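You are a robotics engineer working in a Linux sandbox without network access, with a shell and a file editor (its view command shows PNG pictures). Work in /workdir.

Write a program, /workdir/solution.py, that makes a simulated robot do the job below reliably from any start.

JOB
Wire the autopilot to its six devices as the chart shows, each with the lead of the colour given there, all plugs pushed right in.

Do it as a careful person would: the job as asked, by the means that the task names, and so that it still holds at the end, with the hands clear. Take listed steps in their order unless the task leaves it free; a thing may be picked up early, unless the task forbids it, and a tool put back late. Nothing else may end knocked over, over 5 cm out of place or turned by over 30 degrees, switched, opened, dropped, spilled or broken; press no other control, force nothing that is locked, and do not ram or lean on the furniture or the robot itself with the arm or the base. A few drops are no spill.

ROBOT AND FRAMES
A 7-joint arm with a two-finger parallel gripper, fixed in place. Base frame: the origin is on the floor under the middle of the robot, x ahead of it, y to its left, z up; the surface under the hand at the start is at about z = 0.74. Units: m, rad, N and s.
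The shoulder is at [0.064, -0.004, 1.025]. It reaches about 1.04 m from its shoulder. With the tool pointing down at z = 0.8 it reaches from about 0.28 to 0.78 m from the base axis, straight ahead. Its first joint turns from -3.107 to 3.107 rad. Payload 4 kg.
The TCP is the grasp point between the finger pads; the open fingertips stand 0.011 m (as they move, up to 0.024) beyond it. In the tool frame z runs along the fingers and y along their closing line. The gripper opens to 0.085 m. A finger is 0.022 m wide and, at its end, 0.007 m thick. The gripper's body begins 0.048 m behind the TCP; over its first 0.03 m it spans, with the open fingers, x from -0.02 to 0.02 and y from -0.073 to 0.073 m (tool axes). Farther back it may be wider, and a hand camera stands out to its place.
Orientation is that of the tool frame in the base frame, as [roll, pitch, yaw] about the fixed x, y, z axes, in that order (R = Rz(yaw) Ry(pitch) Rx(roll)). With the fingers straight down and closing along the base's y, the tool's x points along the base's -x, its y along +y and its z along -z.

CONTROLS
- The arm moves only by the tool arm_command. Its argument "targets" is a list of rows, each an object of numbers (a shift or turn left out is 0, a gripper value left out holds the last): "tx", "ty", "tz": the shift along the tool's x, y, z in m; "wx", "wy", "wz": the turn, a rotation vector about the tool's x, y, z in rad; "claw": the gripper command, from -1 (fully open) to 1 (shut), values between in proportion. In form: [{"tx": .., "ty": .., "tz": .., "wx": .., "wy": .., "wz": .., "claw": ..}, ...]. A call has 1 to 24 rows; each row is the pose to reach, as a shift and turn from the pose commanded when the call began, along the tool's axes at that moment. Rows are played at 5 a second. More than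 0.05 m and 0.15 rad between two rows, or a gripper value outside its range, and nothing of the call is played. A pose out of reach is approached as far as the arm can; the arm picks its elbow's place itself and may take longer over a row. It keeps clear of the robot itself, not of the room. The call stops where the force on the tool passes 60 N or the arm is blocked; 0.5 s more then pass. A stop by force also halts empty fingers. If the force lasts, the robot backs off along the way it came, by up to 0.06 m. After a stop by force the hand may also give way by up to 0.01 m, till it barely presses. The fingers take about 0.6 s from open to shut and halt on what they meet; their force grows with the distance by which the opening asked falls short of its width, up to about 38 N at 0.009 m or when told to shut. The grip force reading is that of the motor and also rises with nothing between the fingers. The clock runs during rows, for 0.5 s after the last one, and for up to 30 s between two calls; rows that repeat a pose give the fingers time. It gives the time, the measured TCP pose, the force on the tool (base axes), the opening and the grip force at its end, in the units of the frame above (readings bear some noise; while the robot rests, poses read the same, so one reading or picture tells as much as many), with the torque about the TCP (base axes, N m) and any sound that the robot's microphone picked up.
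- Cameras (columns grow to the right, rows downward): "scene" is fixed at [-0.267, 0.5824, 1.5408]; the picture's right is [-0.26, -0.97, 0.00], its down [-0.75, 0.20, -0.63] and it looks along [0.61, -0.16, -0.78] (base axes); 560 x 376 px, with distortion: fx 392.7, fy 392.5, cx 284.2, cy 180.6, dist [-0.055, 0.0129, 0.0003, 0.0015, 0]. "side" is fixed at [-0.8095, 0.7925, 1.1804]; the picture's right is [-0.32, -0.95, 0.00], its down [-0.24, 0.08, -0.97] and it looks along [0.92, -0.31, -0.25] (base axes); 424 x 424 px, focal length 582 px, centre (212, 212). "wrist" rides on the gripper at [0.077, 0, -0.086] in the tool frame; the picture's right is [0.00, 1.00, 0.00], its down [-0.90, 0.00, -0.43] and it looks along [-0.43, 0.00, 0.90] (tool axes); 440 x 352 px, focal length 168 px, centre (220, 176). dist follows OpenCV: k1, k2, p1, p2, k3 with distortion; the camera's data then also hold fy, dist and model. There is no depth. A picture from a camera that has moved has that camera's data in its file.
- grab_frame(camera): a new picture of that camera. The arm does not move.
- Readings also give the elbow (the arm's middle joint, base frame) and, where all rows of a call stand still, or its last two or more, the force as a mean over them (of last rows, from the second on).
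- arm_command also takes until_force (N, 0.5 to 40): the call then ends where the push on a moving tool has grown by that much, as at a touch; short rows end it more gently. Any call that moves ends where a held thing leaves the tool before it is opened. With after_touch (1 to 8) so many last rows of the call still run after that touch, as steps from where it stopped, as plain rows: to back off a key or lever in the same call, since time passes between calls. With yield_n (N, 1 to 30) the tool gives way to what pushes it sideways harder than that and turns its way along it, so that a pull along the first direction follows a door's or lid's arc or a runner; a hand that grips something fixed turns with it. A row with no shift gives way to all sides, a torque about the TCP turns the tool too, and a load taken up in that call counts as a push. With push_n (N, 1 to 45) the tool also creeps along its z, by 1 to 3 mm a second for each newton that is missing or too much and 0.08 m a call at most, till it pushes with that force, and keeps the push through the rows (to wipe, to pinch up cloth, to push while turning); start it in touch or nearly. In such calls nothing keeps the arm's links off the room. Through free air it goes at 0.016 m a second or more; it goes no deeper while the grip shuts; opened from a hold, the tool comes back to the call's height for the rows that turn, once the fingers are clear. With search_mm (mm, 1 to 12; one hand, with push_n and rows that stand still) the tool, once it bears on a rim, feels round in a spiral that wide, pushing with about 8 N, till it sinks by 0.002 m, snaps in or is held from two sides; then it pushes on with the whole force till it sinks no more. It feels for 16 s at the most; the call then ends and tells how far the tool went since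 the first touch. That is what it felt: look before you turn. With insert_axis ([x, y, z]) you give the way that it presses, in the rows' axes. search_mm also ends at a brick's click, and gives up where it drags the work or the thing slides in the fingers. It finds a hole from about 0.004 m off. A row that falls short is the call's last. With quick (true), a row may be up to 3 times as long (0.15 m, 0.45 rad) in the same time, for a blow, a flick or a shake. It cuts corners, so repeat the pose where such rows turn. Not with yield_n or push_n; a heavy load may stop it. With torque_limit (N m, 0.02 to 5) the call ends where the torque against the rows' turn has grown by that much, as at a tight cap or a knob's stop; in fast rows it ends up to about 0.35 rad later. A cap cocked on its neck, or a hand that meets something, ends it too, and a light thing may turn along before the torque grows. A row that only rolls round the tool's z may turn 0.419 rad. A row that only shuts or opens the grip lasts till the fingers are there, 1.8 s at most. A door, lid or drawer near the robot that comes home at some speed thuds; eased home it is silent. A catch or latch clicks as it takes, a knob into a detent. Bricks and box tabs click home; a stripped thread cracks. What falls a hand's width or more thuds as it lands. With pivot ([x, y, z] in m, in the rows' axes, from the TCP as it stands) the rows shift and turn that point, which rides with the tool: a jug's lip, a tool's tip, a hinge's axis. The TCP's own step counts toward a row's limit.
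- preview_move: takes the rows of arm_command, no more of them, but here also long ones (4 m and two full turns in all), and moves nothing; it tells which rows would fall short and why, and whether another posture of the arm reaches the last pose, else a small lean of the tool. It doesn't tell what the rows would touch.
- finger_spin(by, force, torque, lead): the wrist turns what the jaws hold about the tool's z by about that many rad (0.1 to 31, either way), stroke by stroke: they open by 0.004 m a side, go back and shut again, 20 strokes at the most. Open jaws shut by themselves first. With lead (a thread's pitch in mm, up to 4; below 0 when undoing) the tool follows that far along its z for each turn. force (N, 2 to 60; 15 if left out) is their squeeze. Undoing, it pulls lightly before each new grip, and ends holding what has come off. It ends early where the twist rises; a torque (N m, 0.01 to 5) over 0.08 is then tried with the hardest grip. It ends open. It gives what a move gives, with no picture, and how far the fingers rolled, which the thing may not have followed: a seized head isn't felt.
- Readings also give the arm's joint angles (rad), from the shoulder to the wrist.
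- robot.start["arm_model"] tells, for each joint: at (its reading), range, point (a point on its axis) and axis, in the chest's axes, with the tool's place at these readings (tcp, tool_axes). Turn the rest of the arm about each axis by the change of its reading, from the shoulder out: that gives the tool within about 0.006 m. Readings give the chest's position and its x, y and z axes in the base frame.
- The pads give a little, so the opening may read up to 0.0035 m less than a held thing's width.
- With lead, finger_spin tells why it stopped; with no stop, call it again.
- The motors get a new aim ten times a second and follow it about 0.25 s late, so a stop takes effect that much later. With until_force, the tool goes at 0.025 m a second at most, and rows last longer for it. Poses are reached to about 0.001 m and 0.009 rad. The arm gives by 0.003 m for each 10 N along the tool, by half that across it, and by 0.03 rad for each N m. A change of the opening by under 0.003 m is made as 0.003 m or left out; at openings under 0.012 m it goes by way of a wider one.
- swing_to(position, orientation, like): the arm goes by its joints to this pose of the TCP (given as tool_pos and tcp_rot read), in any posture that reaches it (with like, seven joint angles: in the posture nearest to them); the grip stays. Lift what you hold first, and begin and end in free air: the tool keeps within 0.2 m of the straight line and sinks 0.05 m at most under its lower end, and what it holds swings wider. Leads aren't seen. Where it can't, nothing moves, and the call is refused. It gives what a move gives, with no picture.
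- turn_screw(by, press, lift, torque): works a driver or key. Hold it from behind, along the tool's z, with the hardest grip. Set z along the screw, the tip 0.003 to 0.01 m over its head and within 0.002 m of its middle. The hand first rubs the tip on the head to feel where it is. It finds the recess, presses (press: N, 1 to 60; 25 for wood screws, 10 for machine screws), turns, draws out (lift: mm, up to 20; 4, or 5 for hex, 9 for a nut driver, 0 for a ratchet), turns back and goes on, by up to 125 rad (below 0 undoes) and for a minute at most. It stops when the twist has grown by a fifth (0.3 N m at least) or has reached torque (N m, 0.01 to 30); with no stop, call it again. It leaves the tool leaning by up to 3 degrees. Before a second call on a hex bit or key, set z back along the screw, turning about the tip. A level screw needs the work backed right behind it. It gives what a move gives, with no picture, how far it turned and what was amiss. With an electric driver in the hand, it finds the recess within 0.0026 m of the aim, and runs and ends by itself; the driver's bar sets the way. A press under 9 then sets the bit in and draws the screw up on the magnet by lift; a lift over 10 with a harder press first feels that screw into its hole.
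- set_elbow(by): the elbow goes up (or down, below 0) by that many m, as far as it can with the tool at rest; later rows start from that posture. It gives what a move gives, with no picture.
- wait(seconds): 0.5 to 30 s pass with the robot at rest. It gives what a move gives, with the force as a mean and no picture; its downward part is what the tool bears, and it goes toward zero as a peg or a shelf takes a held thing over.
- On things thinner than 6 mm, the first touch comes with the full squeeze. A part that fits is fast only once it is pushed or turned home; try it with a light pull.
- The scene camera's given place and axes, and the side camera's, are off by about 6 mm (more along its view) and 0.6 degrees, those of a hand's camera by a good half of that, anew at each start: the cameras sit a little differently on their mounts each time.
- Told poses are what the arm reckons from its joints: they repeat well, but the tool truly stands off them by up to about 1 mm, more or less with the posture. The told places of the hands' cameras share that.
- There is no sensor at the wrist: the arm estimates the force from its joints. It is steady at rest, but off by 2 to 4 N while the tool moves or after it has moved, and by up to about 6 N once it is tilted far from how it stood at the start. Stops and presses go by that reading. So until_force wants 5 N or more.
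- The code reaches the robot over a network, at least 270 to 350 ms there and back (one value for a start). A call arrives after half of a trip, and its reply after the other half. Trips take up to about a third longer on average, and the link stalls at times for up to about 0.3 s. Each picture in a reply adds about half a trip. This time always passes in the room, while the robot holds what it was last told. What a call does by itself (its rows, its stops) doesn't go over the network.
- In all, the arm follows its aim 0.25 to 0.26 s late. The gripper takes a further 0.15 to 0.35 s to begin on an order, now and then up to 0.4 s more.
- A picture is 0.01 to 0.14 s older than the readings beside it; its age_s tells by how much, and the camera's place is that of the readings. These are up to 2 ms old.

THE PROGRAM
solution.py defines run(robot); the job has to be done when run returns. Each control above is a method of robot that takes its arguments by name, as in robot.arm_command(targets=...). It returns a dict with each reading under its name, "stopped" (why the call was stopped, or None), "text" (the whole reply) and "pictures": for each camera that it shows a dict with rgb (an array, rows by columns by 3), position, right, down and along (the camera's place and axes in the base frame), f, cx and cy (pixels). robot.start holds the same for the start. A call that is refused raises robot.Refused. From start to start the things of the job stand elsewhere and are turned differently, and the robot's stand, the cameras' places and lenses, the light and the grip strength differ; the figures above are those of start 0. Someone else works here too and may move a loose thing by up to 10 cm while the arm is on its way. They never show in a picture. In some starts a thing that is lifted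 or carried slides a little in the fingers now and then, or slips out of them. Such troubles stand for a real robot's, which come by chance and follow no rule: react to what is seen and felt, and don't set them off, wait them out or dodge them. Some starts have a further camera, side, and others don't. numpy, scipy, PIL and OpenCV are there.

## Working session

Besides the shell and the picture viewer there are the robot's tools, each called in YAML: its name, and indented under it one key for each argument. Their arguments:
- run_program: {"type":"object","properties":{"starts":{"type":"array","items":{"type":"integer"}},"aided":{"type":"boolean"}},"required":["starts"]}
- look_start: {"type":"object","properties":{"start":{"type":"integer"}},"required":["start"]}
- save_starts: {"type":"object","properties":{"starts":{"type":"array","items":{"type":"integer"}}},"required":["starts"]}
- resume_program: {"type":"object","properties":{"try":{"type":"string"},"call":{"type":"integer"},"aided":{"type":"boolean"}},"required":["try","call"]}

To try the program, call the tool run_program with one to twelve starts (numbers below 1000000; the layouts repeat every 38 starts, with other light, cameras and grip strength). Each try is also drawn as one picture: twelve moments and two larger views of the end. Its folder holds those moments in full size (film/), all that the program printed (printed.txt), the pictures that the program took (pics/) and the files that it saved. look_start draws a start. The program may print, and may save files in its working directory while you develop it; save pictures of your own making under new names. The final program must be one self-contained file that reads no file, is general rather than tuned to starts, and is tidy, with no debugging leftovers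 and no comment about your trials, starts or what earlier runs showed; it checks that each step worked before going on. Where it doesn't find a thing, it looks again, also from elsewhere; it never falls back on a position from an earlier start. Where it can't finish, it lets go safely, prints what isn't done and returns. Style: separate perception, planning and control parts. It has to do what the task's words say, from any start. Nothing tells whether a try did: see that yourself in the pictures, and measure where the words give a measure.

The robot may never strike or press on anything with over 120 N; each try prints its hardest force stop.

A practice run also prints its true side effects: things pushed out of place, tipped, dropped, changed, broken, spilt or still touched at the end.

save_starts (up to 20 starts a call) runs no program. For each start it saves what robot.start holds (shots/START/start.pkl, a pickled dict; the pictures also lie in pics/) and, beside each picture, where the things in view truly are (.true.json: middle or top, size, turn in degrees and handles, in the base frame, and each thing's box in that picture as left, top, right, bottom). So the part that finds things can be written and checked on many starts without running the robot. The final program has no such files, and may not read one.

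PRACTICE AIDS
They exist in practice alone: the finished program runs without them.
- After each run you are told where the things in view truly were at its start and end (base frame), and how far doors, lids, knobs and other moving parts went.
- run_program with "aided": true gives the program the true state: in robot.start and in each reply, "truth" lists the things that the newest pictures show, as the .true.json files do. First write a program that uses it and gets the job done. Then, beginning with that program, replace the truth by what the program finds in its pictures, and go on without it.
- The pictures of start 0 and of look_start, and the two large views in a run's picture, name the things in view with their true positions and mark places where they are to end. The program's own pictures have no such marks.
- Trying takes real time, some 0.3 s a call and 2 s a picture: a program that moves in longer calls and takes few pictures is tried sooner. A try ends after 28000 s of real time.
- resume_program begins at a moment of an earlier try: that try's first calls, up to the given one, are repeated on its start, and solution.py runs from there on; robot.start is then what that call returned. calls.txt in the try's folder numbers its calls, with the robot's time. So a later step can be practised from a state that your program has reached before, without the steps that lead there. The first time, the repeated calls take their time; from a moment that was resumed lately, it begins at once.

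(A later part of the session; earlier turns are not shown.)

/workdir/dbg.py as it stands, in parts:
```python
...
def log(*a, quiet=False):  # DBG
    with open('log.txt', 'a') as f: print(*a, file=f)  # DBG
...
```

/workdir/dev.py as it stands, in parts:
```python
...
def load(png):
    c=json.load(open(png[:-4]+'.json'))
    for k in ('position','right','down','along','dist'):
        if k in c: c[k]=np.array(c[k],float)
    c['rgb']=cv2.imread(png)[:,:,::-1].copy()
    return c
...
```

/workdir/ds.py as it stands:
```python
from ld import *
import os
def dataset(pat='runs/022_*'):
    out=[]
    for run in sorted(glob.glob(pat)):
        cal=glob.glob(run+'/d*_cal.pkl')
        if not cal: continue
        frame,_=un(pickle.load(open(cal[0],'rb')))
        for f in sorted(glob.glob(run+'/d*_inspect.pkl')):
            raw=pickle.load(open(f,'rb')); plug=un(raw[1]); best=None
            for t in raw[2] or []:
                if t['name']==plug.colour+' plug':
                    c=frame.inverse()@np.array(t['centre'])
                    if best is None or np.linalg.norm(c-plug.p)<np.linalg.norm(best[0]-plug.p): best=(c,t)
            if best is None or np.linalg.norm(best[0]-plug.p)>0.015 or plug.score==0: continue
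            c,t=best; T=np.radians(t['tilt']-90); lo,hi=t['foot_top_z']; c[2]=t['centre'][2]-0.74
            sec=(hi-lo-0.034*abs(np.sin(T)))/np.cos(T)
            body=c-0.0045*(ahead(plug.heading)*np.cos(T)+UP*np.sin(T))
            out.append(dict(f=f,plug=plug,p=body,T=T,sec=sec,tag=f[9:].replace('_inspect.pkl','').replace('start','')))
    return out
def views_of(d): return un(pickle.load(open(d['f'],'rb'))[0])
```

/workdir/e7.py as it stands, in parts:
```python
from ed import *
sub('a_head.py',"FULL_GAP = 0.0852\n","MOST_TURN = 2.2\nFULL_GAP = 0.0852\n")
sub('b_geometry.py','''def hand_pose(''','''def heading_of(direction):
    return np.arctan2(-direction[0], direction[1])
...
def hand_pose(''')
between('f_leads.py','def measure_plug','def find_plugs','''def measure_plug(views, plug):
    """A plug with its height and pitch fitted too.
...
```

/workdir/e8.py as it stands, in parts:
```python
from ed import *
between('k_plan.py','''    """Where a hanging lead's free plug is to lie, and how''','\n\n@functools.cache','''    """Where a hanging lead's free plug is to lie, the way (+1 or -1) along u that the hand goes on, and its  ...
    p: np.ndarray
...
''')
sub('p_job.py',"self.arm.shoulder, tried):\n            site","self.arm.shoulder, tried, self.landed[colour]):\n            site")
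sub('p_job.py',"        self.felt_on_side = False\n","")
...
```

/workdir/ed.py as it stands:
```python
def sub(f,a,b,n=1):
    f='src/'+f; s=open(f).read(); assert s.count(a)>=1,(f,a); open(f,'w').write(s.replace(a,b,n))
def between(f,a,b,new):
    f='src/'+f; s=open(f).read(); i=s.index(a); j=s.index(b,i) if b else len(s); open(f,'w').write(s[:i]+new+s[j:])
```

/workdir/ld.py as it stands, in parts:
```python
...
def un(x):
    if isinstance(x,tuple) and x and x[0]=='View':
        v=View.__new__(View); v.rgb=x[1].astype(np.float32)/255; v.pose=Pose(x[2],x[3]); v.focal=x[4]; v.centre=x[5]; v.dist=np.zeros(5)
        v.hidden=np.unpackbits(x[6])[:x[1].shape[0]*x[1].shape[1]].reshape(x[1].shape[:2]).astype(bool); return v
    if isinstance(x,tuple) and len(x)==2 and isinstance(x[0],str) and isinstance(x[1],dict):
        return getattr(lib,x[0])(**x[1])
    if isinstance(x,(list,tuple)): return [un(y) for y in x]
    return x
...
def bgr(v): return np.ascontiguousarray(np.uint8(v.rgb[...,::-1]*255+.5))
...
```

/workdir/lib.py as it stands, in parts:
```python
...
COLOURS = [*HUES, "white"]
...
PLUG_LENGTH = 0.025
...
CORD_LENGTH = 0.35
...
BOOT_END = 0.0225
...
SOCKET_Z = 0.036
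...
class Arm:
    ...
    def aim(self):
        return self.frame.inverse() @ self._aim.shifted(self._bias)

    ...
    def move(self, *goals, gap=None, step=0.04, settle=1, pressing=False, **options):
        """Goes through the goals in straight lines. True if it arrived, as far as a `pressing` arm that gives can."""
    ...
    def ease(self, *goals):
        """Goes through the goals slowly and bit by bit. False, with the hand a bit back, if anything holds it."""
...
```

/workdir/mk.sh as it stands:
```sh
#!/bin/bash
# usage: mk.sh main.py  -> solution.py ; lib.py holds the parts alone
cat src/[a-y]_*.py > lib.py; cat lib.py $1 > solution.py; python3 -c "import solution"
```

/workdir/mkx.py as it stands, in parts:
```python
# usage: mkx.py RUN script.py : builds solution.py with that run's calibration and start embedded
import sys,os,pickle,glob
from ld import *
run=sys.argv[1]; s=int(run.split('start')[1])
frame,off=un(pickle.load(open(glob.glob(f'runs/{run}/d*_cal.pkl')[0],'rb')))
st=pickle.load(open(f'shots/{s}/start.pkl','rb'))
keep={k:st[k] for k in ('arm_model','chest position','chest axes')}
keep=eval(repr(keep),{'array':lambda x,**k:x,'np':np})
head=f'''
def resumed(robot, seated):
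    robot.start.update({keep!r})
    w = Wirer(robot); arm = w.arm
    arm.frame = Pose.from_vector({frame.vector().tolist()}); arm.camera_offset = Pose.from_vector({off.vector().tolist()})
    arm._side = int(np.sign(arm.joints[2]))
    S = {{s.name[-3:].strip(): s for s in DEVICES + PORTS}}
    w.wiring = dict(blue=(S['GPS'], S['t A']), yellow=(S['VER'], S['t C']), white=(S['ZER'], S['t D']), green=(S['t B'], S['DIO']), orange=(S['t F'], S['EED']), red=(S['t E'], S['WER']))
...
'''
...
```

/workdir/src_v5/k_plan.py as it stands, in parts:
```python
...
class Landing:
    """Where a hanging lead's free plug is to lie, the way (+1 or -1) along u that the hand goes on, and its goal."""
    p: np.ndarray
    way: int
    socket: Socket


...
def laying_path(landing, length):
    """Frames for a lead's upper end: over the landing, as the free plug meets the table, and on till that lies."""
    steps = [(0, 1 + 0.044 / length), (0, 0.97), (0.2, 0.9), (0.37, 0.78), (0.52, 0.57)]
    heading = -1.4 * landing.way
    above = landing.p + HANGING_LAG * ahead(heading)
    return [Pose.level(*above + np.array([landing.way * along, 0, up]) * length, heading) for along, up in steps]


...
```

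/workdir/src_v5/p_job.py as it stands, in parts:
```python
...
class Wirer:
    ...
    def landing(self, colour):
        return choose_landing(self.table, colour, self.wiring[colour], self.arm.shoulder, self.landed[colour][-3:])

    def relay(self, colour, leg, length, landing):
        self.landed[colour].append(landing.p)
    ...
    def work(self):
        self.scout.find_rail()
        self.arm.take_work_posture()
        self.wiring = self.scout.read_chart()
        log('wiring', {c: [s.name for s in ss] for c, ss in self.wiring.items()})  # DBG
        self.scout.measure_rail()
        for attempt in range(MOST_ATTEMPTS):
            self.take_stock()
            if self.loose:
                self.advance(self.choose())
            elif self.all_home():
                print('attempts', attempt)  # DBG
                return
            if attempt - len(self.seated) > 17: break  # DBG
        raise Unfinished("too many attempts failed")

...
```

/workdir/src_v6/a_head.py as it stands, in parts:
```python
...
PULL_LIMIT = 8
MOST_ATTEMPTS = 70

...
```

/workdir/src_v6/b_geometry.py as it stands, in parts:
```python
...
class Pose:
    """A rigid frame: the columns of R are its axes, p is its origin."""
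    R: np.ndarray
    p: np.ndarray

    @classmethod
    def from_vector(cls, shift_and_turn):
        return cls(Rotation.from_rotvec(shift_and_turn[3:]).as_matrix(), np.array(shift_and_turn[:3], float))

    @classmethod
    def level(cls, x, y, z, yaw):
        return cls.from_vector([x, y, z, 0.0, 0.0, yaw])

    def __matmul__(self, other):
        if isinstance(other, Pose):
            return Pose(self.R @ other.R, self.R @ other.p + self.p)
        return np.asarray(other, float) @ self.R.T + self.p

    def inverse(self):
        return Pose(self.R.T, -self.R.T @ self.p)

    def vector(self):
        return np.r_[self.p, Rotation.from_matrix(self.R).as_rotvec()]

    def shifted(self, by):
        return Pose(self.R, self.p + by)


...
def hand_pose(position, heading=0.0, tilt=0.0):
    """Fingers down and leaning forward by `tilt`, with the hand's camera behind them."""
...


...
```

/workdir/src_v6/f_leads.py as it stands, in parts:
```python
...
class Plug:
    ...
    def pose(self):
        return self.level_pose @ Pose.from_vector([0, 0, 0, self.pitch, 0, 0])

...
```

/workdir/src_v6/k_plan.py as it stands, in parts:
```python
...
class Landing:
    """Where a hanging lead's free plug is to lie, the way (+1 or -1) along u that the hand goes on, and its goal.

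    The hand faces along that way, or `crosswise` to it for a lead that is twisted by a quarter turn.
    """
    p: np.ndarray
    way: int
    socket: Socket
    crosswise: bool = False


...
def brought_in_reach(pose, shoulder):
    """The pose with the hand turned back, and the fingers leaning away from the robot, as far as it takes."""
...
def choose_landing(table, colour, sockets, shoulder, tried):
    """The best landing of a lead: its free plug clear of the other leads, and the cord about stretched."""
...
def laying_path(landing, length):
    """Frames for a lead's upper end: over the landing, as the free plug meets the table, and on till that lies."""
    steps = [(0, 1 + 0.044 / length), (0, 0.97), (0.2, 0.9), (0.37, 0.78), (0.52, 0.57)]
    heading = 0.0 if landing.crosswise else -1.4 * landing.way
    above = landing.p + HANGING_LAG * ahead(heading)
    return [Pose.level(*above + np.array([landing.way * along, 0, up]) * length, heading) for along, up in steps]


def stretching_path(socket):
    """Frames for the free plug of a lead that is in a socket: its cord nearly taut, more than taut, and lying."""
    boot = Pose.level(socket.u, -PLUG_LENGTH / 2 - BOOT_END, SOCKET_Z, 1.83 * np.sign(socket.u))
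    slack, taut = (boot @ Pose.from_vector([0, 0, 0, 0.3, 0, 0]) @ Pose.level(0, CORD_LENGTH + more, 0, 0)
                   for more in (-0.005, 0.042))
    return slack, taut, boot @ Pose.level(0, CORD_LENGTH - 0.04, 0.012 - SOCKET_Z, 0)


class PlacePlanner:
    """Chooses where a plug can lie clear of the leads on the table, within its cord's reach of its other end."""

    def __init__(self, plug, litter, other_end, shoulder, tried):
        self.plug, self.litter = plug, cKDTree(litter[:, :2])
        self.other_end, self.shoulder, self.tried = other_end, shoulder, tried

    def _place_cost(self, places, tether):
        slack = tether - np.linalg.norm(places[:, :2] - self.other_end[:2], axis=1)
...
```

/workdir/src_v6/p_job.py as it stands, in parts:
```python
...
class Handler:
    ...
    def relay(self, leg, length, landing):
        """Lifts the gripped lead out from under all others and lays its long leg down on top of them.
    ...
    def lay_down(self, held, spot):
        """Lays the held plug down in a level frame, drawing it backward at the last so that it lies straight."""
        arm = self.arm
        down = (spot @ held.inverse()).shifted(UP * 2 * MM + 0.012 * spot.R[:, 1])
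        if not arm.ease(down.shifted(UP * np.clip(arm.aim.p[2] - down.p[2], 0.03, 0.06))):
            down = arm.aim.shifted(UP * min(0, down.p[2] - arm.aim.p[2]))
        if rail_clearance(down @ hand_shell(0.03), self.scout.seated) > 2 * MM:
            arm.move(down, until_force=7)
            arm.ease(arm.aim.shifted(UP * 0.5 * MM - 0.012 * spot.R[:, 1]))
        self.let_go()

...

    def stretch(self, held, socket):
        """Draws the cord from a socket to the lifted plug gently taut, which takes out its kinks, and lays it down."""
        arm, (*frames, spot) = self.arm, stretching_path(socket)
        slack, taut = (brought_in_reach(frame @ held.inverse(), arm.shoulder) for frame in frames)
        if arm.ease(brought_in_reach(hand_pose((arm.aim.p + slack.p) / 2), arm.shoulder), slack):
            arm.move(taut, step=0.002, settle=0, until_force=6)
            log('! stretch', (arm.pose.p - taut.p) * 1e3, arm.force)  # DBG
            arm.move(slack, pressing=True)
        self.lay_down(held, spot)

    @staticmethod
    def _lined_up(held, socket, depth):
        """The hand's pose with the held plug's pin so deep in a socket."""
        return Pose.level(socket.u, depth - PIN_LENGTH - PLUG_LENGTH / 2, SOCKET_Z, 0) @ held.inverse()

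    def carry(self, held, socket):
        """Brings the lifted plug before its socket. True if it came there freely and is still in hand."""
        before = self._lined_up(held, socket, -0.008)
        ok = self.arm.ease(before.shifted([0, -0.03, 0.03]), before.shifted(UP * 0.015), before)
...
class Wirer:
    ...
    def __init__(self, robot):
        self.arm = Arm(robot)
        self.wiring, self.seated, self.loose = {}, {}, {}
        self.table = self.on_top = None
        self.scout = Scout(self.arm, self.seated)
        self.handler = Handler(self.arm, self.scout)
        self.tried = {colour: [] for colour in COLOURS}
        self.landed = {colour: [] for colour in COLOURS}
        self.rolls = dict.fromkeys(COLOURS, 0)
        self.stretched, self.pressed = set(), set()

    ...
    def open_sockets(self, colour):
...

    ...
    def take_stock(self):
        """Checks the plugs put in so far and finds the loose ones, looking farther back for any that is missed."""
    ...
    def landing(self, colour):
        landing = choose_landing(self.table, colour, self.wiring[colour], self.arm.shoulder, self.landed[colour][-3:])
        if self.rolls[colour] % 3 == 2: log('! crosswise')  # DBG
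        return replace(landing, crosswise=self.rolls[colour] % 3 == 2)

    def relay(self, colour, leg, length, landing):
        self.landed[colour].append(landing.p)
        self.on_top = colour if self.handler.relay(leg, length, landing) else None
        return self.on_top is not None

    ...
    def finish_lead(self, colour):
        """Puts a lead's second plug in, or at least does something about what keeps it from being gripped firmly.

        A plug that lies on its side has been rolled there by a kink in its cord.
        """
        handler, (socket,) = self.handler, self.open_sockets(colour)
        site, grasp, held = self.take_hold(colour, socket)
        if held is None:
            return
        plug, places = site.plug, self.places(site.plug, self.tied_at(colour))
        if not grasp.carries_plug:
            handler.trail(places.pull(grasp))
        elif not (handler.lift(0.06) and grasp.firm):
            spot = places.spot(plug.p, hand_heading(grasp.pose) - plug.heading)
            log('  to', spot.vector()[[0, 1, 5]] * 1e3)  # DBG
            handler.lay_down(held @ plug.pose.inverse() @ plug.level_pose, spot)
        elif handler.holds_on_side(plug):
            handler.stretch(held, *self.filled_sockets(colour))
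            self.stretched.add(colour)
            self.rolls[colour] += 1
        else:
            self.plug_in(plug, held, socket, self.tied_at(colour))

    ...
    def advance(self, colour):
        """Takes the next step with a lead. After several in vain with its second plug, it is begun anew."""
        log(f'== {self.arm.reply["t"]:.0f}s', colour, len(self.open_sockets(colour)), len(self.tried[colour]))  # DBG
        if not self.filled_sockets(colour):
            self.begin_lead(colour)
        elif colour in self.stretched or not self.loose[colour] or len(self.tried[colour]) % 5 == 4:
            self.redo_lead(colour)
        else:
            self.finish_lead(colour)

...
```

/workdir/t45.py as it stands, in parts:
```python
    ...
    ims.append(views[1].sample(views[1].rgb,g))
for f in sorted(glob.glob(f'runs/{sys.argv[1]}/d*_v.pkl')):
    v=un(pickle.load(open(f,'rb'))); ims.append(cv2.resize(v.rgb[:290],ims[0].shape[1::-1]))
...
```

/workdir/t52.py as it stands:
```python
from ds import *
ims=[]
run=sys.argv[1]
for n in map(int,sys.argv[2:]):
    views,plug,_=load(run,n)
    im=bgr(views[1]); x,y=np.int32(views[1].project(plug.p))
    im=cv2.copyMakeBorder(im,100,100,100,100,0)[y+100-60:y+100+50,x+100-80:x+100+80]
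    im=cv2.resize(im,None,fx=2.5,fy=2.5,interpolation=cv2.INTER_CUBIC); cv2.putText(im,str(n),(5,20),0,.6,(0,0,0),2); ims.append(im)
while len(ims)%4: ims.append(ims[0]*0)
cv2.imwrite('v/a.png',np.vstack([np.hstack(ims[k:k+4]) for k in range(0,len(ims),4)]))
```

resume_program:
  try: "027_start65"
  call: 729
  aided: true

```text
start 65: the program ran to its end; ended at 1537 s after 120 calls; force stops 0; side effects: none; picture: runs/029_start65/film.png
truly, at the start (base frame, m): blue lead middle [0.261, 0.426, 0.742]; blue plug middle [0.352, 0.497, 0.746], turned -42.0 degrees; blue plug middle [0.32, 0.524, 0.746], turned -39.0 degrees; yellow lead middle [0.346, 0.374, 0.744]; yellow plug middle [0.445, 0.422, 0.747], turned -51.0 degrees; yellow plug middle [0.431, 0.457, 0.746], turned -55.0 degrees; white lead middle [0.174, 0.492, 0.742]; white plug middle [0.27, 0.556, 0.746], turned -46.0 degrees; white plug middle [0.241, 0.586, 0.746], turned -46.0 degrees; green lead middle [0.467, 0.232, 0.742]; green plug middle [0.563, 0.295, 0.746], turned -67.0 degrees; green plug middle [0.58, 0.257, 0.746], turned -67.0 degrees; orange lead middle [0.306, 0.503, 0.743]; orange plug middle [0.342, 0.606, 0.746], turned -38.0 degrees; orange plug middle [0.385, 0.595, 0.746], turned -30.0 degrees; red lead middle [0.431, 0.371, 0.742]
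truly, at the end (base frame, m): blue lead middle [0.212, 0.598, 0.76]; blue plug middle [0.277, 0.73, 0.776], turned 135.0 degrees; blue plug middle [0.286, 0.459, 0.747], turned -115.0 degrees; yellow lead middle [0.333, 0.552, 0.755]; yellow plug middle [0.323, 0.684, 0.776], turned -45.0 degrees; yellow plug middle [0.463, 0.544, 0.777], turned -45.0 degrees; white lead middle [0.364, 0.525, 0.77]; white plug middle [0.369, 0.638, 0.776], turned 135.0 degrees; white plug middle [0.486, 0.519, 0.776], turned -46.0 degrees; green lead middle [0.447, 0.429, 0.765]; green plug middle [0.581, 0.426, 0.776], turned 134.0 degrees; green plug middle [0.439, 0.568, 0.776], turned -45.0 degrees; orange lead middle [0.503, 0.349, 0.768]; orange plug middle [0.535, 0.472, 0.776], turned -45.0 degrees; orange plug middle [0.627, 0.38, 0.776], turned -45.0 degrees; red lead middle [0.53, 0.361, 0.766]
```

```bash
cd /workdir; grep -E '!|down|gap|held|stop|inspect ' runs/029_start65/log.txt | cut -c1-170; cat > t53.py <<'E'
from ds import *
ims=[]
for f in sorted(glob.glob(f'runs/{sys.argv[1]}/d*_v.pkl')):
    im=bgr(un(pickle.load(open(f,'rb'))))[40:290,40:400].copy(); cv2.putText(im,f[-9:-6],(5,20),0,.6,(0,0,0),2); ims.append(im)
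while len(ims)%3: ims.append(ims[0]*0)
cv2.imwrite('v/a.png',np.vstack([np.hstack(ims[k:k+3]) for k in range(0,len(ims),3)]))
E
python3 t53.py 029_start65
```

```text
inspect [-117.74 -156.17    6.5 ] h -1.66 p 0.0 sc 0.65 TRUE [ 3.3 -1.6  1.2] T0 y-175
  gap 0.0133
  stop stopped in row 21: the force on the tool changed by as much as was asked; the commanded pose now lies on the row's line, as far along as the tool got [10.75 -0.91 
! stretch [-12.84   2.46  -5.8 ] [-3.18  1.2  -1.5 ]
down True [ 0.15  1.07 -0.87  1.52 -2.65 -0.76 -2.06]
!! down [  55.92 -125.39   18.66] 62 -60.0 [0.743, 0.774]
!! open [  58.74 -121.14   12.66] 62 -19.0 [0.736, 0.771]
!! left [  58.74 -119.73   12.66] 62 -15.0 [0.736, 0.771]
inspect [  58.32 -117.42   11.99] h -2.05 p -0.54 sc 0.71 TRUE [ 1.9 -3.1  0.7] T-28 y148
!! after [  58.74 -119.73   12.66] 62 -15.0 [0.736, 0.771]
  gap 0.0169
inspect [ -86.33 -194.39    6.5 ] h -1.23 p 0.0 sc 0.79 TRUE [ 0.  -2.   0.2] T0 y0
!! landed [ -83.94 -193.56    6.66] 90 -115.0 [0.74, 0.753]
```

View /workdir/v/a.png

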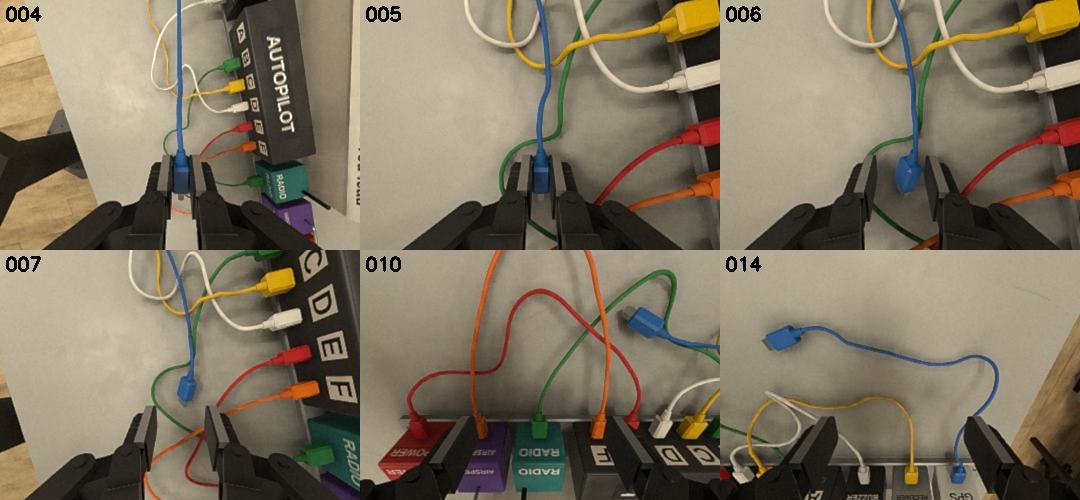

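```bash
cd /workdir && python3 - <<'E'
from ed import *
sub('k_plan.py','''    """Where a hanging lead's free plug is to lie, the way (+1 or -1) along u that the hand goes on, and its goal.

    The hand faces along that way, or `crosswise` to it for a lead that is twisted by a quarter turn.
    """
    p: np.ndarray
    way: int
    socket: Socket
    crosswise: bool = False
''','''    """Where a hanging lead's free plug is to lie, the way (+1 or -1) along u that the hand goes on, and its goal."""
    p: np.ndarray
    way: int
    socket: Socket
''')
sub('k_plan.py','    heading = 0.0 if landing.crosswise else -1.4 * landing.way\n','    heading = -1.4 * landing.way\n')
between('p_job.py','        landing = choose_landing(self.table','    def relay(self, colour','''        return choose_landing(self.table, colour, self.wiring[colour], self.arm.shoulder, self.landed[colour][-3:])

''')
sub('p_job.py','        self.rolls = dict.fromkeys(COLOURS, 0)\n','')
sub('p_job.py','            self.rolls[colour] += 1\n','')
sub('b_geometry.py','''    def __matmul__(self, other):''','''    @classmethod
    def pitched(cls, pitch, onward=0.0):
        """The frame whose y points `pitch` above level, so far onward along that."""
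        return cls.from_vector([0.0, onward * np.cos(pitch), onward * np.sin(pitch), pitch, 0.0, 0.0])

    def __matmul__(self, other):''')
sub('f_leads.py','self.level_pose @ Pose.from_vector([0, 0, 0, self.pitch, 0, 0])','self.level_pose @ Pose.pitched(self.pitch)')
between('k_plan.py','def stretching_path','class PlacePlanner','''def stretching_path(socket):
    """Frames for the free plug of a lead that is in a socket: its cord nearly taut, more than taut, and lying.

    The plug points down from the line of the cord throughout.
    """
    boot = Pose.level(socket.u, -PLUG_LENGTH / 2 - BOOT_END, SOCKET_Z, 1.83 * np.sign(socket.u))
    slack, taut = (boot @ Pose.pitched(0.7, CORD_LENGTH + more) @ Pose.pitched(-0.9, BOOT_END) for more in (-0.028, 0.02))
    return slack, taut, boot @ Pose.level(0, CORD_LENGTH - 0.02, 0.02 - SOCKET_Z, 0) @ Pose.pitched(-0.5)


''')
between('p_job.py','    def stretch(self','    @staticmethod','''    def stretch(self, held, socket):
        """Draws the cord from a socket to a plug that was lifted on its side gently taut, and lays it down.

        That takes out the bends that roll the plug on its side, and leaves one that will roll it flat.
        """
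        arm = self.arm
        slack, taut, down = (brought_in_reach(frame @ held.inverse(), arm.shoulder) for frame in stretching_path(socket))
        if arm.ease(brought_in_reach(hand_pose((arm.aim.p + slack.p) / 2), arm.shoulder), slack):
            arm.move(taut, step=0.002, settle=0, until_force=6)
            log('! stretch', (arm.pose.p - taut.p) * 1e3, arm.force)  # DBG
            arm.move(slack, pressing=True)
        self.lay_down(held, down @ held)

''')
sub('p_job.py','''"""Lays the held plug down in a level frame, drawing''','''"""Lays the held plug down in a frame on the table, drawing''')
sub('p_job.py','''or at least does something about what keeps it from being gripped firmly.

        A plug that lies on its side has been rolled there by a kink in its cord.
        """''','''or at least does something about what keeps it from being gripped firmly."""''')
E
for s in 64 68 69 72 73; do python3 lg.py 027_start$s f; done | cut -c1-260
```

```text
027_start64 ........r.aaaaU... 1461s attempts 18
   733s orangeA L(-10,-180 > c0.0) #36 -46,-43,6 h-0.3 f8.2 b1.0 #37 -86,-30,6 h-0.1 f24.0 b1.0 cord80 3.1 gap2.3
   940s orangeB #43 94,-151,6 h2.2 f100.0 b0.8 body-0 0.4 gap13.1 to 114,-200 h1.2
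   997s orangeB #46 142,-167,6 h2.2 f112.8 b1.0 body-8 0.6 gap13.1 to 172,-210 h1.2
   1054s orangeB #49 173,-207,7 h2.4 p-2 f100.0 body0 0.4 gap13.1 to 103,-210 h1.2
   1112s orangeB #52 161,-180,6 h2.3 f101.1 b0.5 body-0 0.6 gap12.8 to 101,-210 h0.7
   1174s orangeB L(10,-210 > c0.1)  pop unplug [ 0.42 -0.14  1.7 ] 0.0128 before | 2.6/7 6.4/11 8.8/29 OK
027_start68 ........r3SUaIaIUSU.r.a. 2109s attempts 24
   750s yellowA L(-240,-190 > c0.0) #36 39,-84,6 h-0.0 f22.9 b1.0 #37 80,-85,6 h-0.0 f19.6 b1.0 cord25 2.2 gap2.9
   858s yellowA L(-200,-210 > c0.0) #39 79,-187,12 h-0.7 p-32 f8.7 #40 -200,-175,12 h0.3 p7 f2.5 before | 1.3/13 1.4/22 | 2.3/10 2.4/20 | 2.4/9 2.8/18 9.2/29 OK
   983s yellowB #44 -204,-244,6 h0.6 f0.0 gap12.7 F ! stretch [-9.66  3.49 -1.93] [-3.89 -0.06  0.6 ]
   1076s yellowB L(-10,-210 < c0.0)  pop unplug [0.71 0.28 1.  ] 0.0168 before | 2.7/9 5.5/14 10.9/25 OK
   1167s yellowB #49 -24,-176,8 h-1.9 p-9 f10.0 body0 0.4 gap17.2 to -54,-210 h-1.2
   1224s yellowB #52 -47,-234,12 h-1.6 f2.5 gap17.9 before | -0.8/15 -0.7/22 | -0.7/14 -0.5/23 | 1.5/11 1.7/20 | 0.5/14 0.7/22 | 2.0/9 2.0/20 | 0.1/13 0.2/23 F ! doubt port A 0.36 0.87
   1341s yellowB #57 57,-85,12 h-0.7 p-30 f9.2 body1 0.7 gap16.8 to -3,-210 h-0.7 F
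   1397s yellowB #60 6,-230,11 h-0.8 f2.5 b1.0 gap17.5 before | -1.4/17 -1.1/27 2.7/40 6.2/42 | 6.1/-0 10.9/2 16.0/16 16.1/35
   1488s yellowB L(-260,-160 > c0.3)  pop unplug [-0.21  0.35  0.9 ] 0.0172 before | 2.2/13 4.5/17 8.8/31 OK
   1581s yellowB #66 -233,-190,10 h1.8 f2.5 gap12.7 F ! stretch [-5.84  1.88 -0.69] [-4.1   0.15  0.3 ] F
   1685s yellowB L(-240,-190 > c0.1) ! crosswise  pop unplug [-0.63  0.92  0.5 ] 0.0172 before | 2.9/8 4.5/14 9.8/29 OK
   1846s redA L(50,-180 > c0.0) #75 171,-28,6 h-0.1 f117.3 #76 212,-35,6 h-0.2 f27.3 b1.0 cord45 2.5 gap2.3
   2054s redB #82 78,-184,9 h2.6 f103.2 body-8 0.8 gap18.5 to 78,-140 h1.2
027_start69 ......r....rIgr.pappUa. 1858s attempts 23
   571s orangeA L(-20,-170 > c0.0) #29 -14,-94,6 h-0.6 f24.8 b1.0 #30 -49,-71,6 h-0.6 f10.0 b1.0 cord65 2.7 gap1.5
   1022s blueA L(-250,-210 > c0.0) #49 -113,-49,6 h-0.2 f6.7 b1.0 #50 -154,-40,6 h-0.2 f25.7 b1.0 cord95 3.1 gap2.0
   1114s blueA L(-110,-210 < c0.3) #52 -27,-204,6 h1.5 f0.7 gap17.3 before | 3.6/4 3.7/12 | 4.3/2 4.2/9 | 3.5/3 3.5/12 | 2.9/5 2.7/12 | 5.3/4 5.2/12 | 3.7/4 3.6/11
   1267s blueA L(-290,-210 > c0.4) #56 -267,-87,11 h0.5 f3.2 #57 -189,-193,6 h-1.9 f100.7 firm 3.2 gap21.3
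   1309s blueA L(-290,-210 > c0.4) #60 -267,-93,7 h-1.8 p2 s0.57 f117.5 #61 -189,-193,6 h-1.9 f100.7 body-0 0.7 gap16.8
   1515s blueB #68 -159,-166,9 h3.0 p-10 f113.4 b1.0 cord70 2.8 gap2.5 pull -150,70
   1562s blueB #70 -311,-100,6 h-3.1 f101.6 b1.0 body-0 0.6 gap17.3 to -271,-100 h-1.2
   1620s blueB #73 -271,-118,9 h-2.8 f116.8 cord60 2.7 gap2.0 pull 120,-20
   1666s blueB #75 -161,-143,7 h-2.8 f116.0 b0.8 cord115 3.3 gap2.5 pull 120,30
   1712s blueB L(-250,-210 > c0.0)  pop unplug [-2.41  0.58  0.  ] 0.0173 before | 2.8/6 5.9/9 8.4/28 OK
   1807s blueB #79 -189,-217,6 h3.1 f100.0 body-0 0.4 gap16.8 to -219,-190 h2.1
027_start72 2.......rtI.aaeeUmaaaUa... 1916s attempts 26
   50s blueA L(-110,-210 < c0.0) #4 -145,-164,6 h-0.1 f0.0 before | 0.5/7 0.7/16 | 0.3/10 0.9/16 7.5/23 OK
   723s orangeA L(10,-210 > c0.0) #37 -72,-91,6 h0.6 f21.5 b1.0 #38 -35,-68,6 h0.6 f21.3 b1.0 cord75 2.8 gap1.5
   814s orangeA L(20,-170 > c0.2) #40 263,-198,6 h0.9 f0.0 F touched 11
   846s orangeA L(20,-170 > c0.2) #43 271,-196,6 h1.1 f0.9 gap13.3 before | 5.6/0 6.4/9 6.3/33 | 6.2/-3 7.1/6 7.0/31 | 6.3/-1 6.5/10 | 5.8/-0 5.9/9 | 6.2/-1 8.0/5 7.8/28 | 6.7/-0 6.8/11
   1119s orangeB #52 167,-203,12 h-1.7 p-28 f17.2 body1 2.1 gap13.3 to 117,-200 h-1.2 F
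   1176s orangeB #55 126,-210,6 h-2.0 f109.7 b1.0 body-0 0.4 gap13.3 to 86,-210 h-1.1
   1232s orangeB #58 134,-142,9 h-1.4 p-10 f15.8 b1.0 cord10 2.4 gap0.0
   1275s orangeB #60 138,-134,6 h-1.4 f15.1 b1.0 cord20 2.4 gap0.0
   1312s orangeB L(50,-210 > c0.0)  pop unplug [-1.28  1.12 -1.  ] 0.0133 before | 4.0/5 6.2/11 10.5/27 OK
   1404s orangeB #64 166,-222,14 h2.8 p-12 f104.7 b0.2 body-16 1.4 again -4,2 s0.22
   1426s orangeB #67 164,-228,6 h-2.1 f12.1 b1.0 body-16 1.8 gap13.3 to 114,-210 h-1.2
   1483s orangeB #70 115,-221,6 h-1.9 f15.0 b1.0 body-16 1.5 gap13.3 to 75,-210 h-1.2
   1538s orangeB #73 70,-213,6 h-2.2 f102.7 body-8 0.8 gap17.9 to 30,-210 h-1.2
   1594s orangeB L(0,-200 > c0.3)  pop unplug [ 0.35  0.78 -0.3 ] 0.0133 before | 3.1/5 5.0/12 9.0/30 OK
   1690s orangeB #78 151,-208,6 h2.5 f101.2 b1.0 body-0 0.7 gap13.3 to 111,-180 h1.3
027_start73 ..........rg2aSUa. 1436s attempts 18
   908s blueA L(-290,-210 > c0.0) #44 -175,-94,6 h-0.4 f9.0 b1.0 #45 -120,-119,6 h-0.4 f23.8 b1.0 cord25 2.2 gap2.8
   1002s blueA L(-110,-210 < c0.0) #47 24,-207,18 h-1.3 p-32 f2.5 gap13.2
   1038s blueA L(-110,-210 < c0.0) #50 23,-209,17 h-1.4 p-17 f6.5 #51 -258,-195,9 h2.3 p14 f0.0 before | 0.9/9 1.0/16 | 2.9/5 4.9/11 9.7/23 OK
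   1163s blueB #55 -103,-185,10 h-2.1 p19 f101.2 body-1 0.4 gap17.2 to -143,-200 h-1.2 F
   1218s blueB #58 -139,-191,6 h-1.1 f0.0 gap13.2 F ! stretch [-11.2    2.51  -2.43] [-3.7   0.43 -2.5 ]
   1295s blueB L(-290,-170 > c0.0)  pop unplug [-0.78  2.61  0.4 ] 0.0172 before | 2.5/7 4.0/14 8.3/27 OK
   1385s blueB #63 -39,-151,6 h-1.9 f10.2 b1.0 body-16 2.4 gap16.8 to -59,-190 h-1.2
```

```bash
cd /workdir && python3 - <<'E'
from ed import *
sub('a_head.py','MOST_ATTEMPTS = 70','MOST_ATTEMPTS = 50')
sub('p_job.py','len(self.tried[colour]) % 5 == 4','len(self.tried[colour]) % 4 == 3')
sub('p_job.py','            if attempt - len(self.seated) > 17: break  # DBG\n'.replace('17','24'),'')
E
cat > x9.py <<'E'

def run(robot):
    w, arm, h, sc = resumed(robot, [('blue', 0)] + [(c, k) for c in COLOURS if c != 'blue' for k in (0, 1)])
    w.on_top = 'blue'
    for k in range(6):
        w.take_stock()
        if not w.open_sockets('blue'): break
        w.advance('blue')
E
python3 mkx.py 027_start65 x9.py; python3 chk.py
```

```text
undefined set()
unused set()
attrs? set()
```

resume_program:
  try: "027_start65"
  call: 729
  aided: true

```text
start 65: the program ran to its end; ended at 1764 s after 236 calls; force stops 0; side effects: none; picture: runs/030_start65/film.png
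truly, at the start (base frame, m): blue lead middle [0.261, 0.426, 0.742]; blue plug middle [0.352, 0.497, 0.746], turned -42.0 degrees; blue plug middle [0.32, 0.524, 0.746], turned -39.0 degrees; yellow lead middle [0.346, 0.374, 0.744]; yellow plug middle [0.445, 0.422, 0.747], turned -51.0 degrees; yellow plug middle [0.431, 0.457, 0.746], turned -55.0 degrees; white lead middle [0.174, 0.492, 0.742]; white plug middle [0.27, 0.556, 0.746], turned -46.0 degrees; white plug middle [0.241, 0.586, 0.746], turned -46.0 degrees; green lead middle [0.467, 0.232, 0.742]; green plug middle [0.563, 0.295, 0.746], turned -67.0 degrees; green plug middle [0.58, 0.257, 0.746], turned -67.0 degrees; orange lead middle [0.306, 0.503, 0.743]; orange plug middle [0.342, 0.606, 0.746], turned -38.0 degrees; orange plug middle [0.385, 0.595, 0.746], turned -30.0 degrees; red lead middle [0.431, 0.371, 0.742]
truly, at the end (base frame, m): blue lead middle [0.273, 0.602, 0.768]; blue plug middle [0.277, 0.73, 0.776], turned 134.0 degrees; blue plug middle [0.415, 0.592, 0.776], turned -45.0 degrees; yellow lead middle [0.333, 0.552, 0.755]; yellow plug middle [0.323, 0.684, 0.776], turned -45.0 degrees; yellow plug middle [0.463, 0.544, 0.776], turned -45.0 degrees; white lead middle [0.364, 0.525, 0.767]; white plug middle [0.369, 0.638, 0.776], turned 135.0 degrees; white plug middle [0.486, 0.519, 0.776], turned -46.0 degrees; green lead middle [0.447, 0.429, 0.765]; green plug middle [0.581, 0.426, 0.776], turned 134.0 degrees; green plug middle [0.439, 0.568, 0.776], turned -44.0 degrees; orange lead middle [0.503, 0.349, 0.768]; orange plug middle [0.535, 0.472, 0.776], turned -45.0 degrees; orange plug middle [0.627, 0.38, 0.776], turned -45.0 degrees; red lead middle [0.53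, 0.361, 0.766]
```

```bash
cd /workdir; python3 lg.py 030_start65 all | cut -c1-250; python3 t52.py 030_start65 $(ls runs/030_start65 | grep inspect | cut -c2-4 | sed 's/^0*//')
```

```text
030_start65 SUSU. 1704s 
   1336s blueB #2 -118,-156,6 h-1.7 true(3,-2,1 T0 y-175) f0.0 gap13.3 F ! stretch [-9.22  2.36 -8.58] [-2.62  1.34 -1.8 ]
   1423s blueB L(-80,-210 < c0.0)  pop unplug [-0.64  1.2   0.5 ] 0.0173 before true(-2,-2,0 T-2 y-180) | 3.2/6 4.8/13 9.6/27 OK
   1517s blueB #7 -82,-182,16 h-1.5 p-14 true(-2,-2,-5 T-19 y96) f2.6 gap13.3 F ! stretch [-9.89  2.01 -8.67] [-3.04  0.21 -3.1 ]
   1608s blueB L(-120,-210 < c0.3)  pop unplug [-0.5   0.64  0.7 ] 0.0169 before true(-2,-2,-0 T-1 y-180) | 3.0/5 4.5/11 9.4/26 OK
   1704s blueB #13 -127,-189,6 h-1.2 f0.0 OK
```

View /workdir/v/a.png

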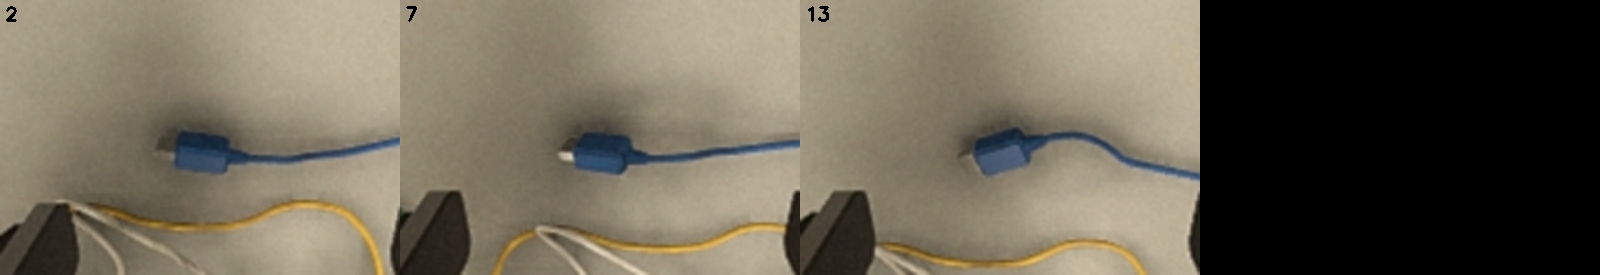

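```bash
cd /workdir && ./mk.sh dbg.py; python3 chk.py; grep -c "def resumed" solution.py; grep -c "^def run" solution.py; rm -rf src_v6; cp -r src src_v6
```

```text
undefined set()
unused set()
attrs? set()
0
1
```

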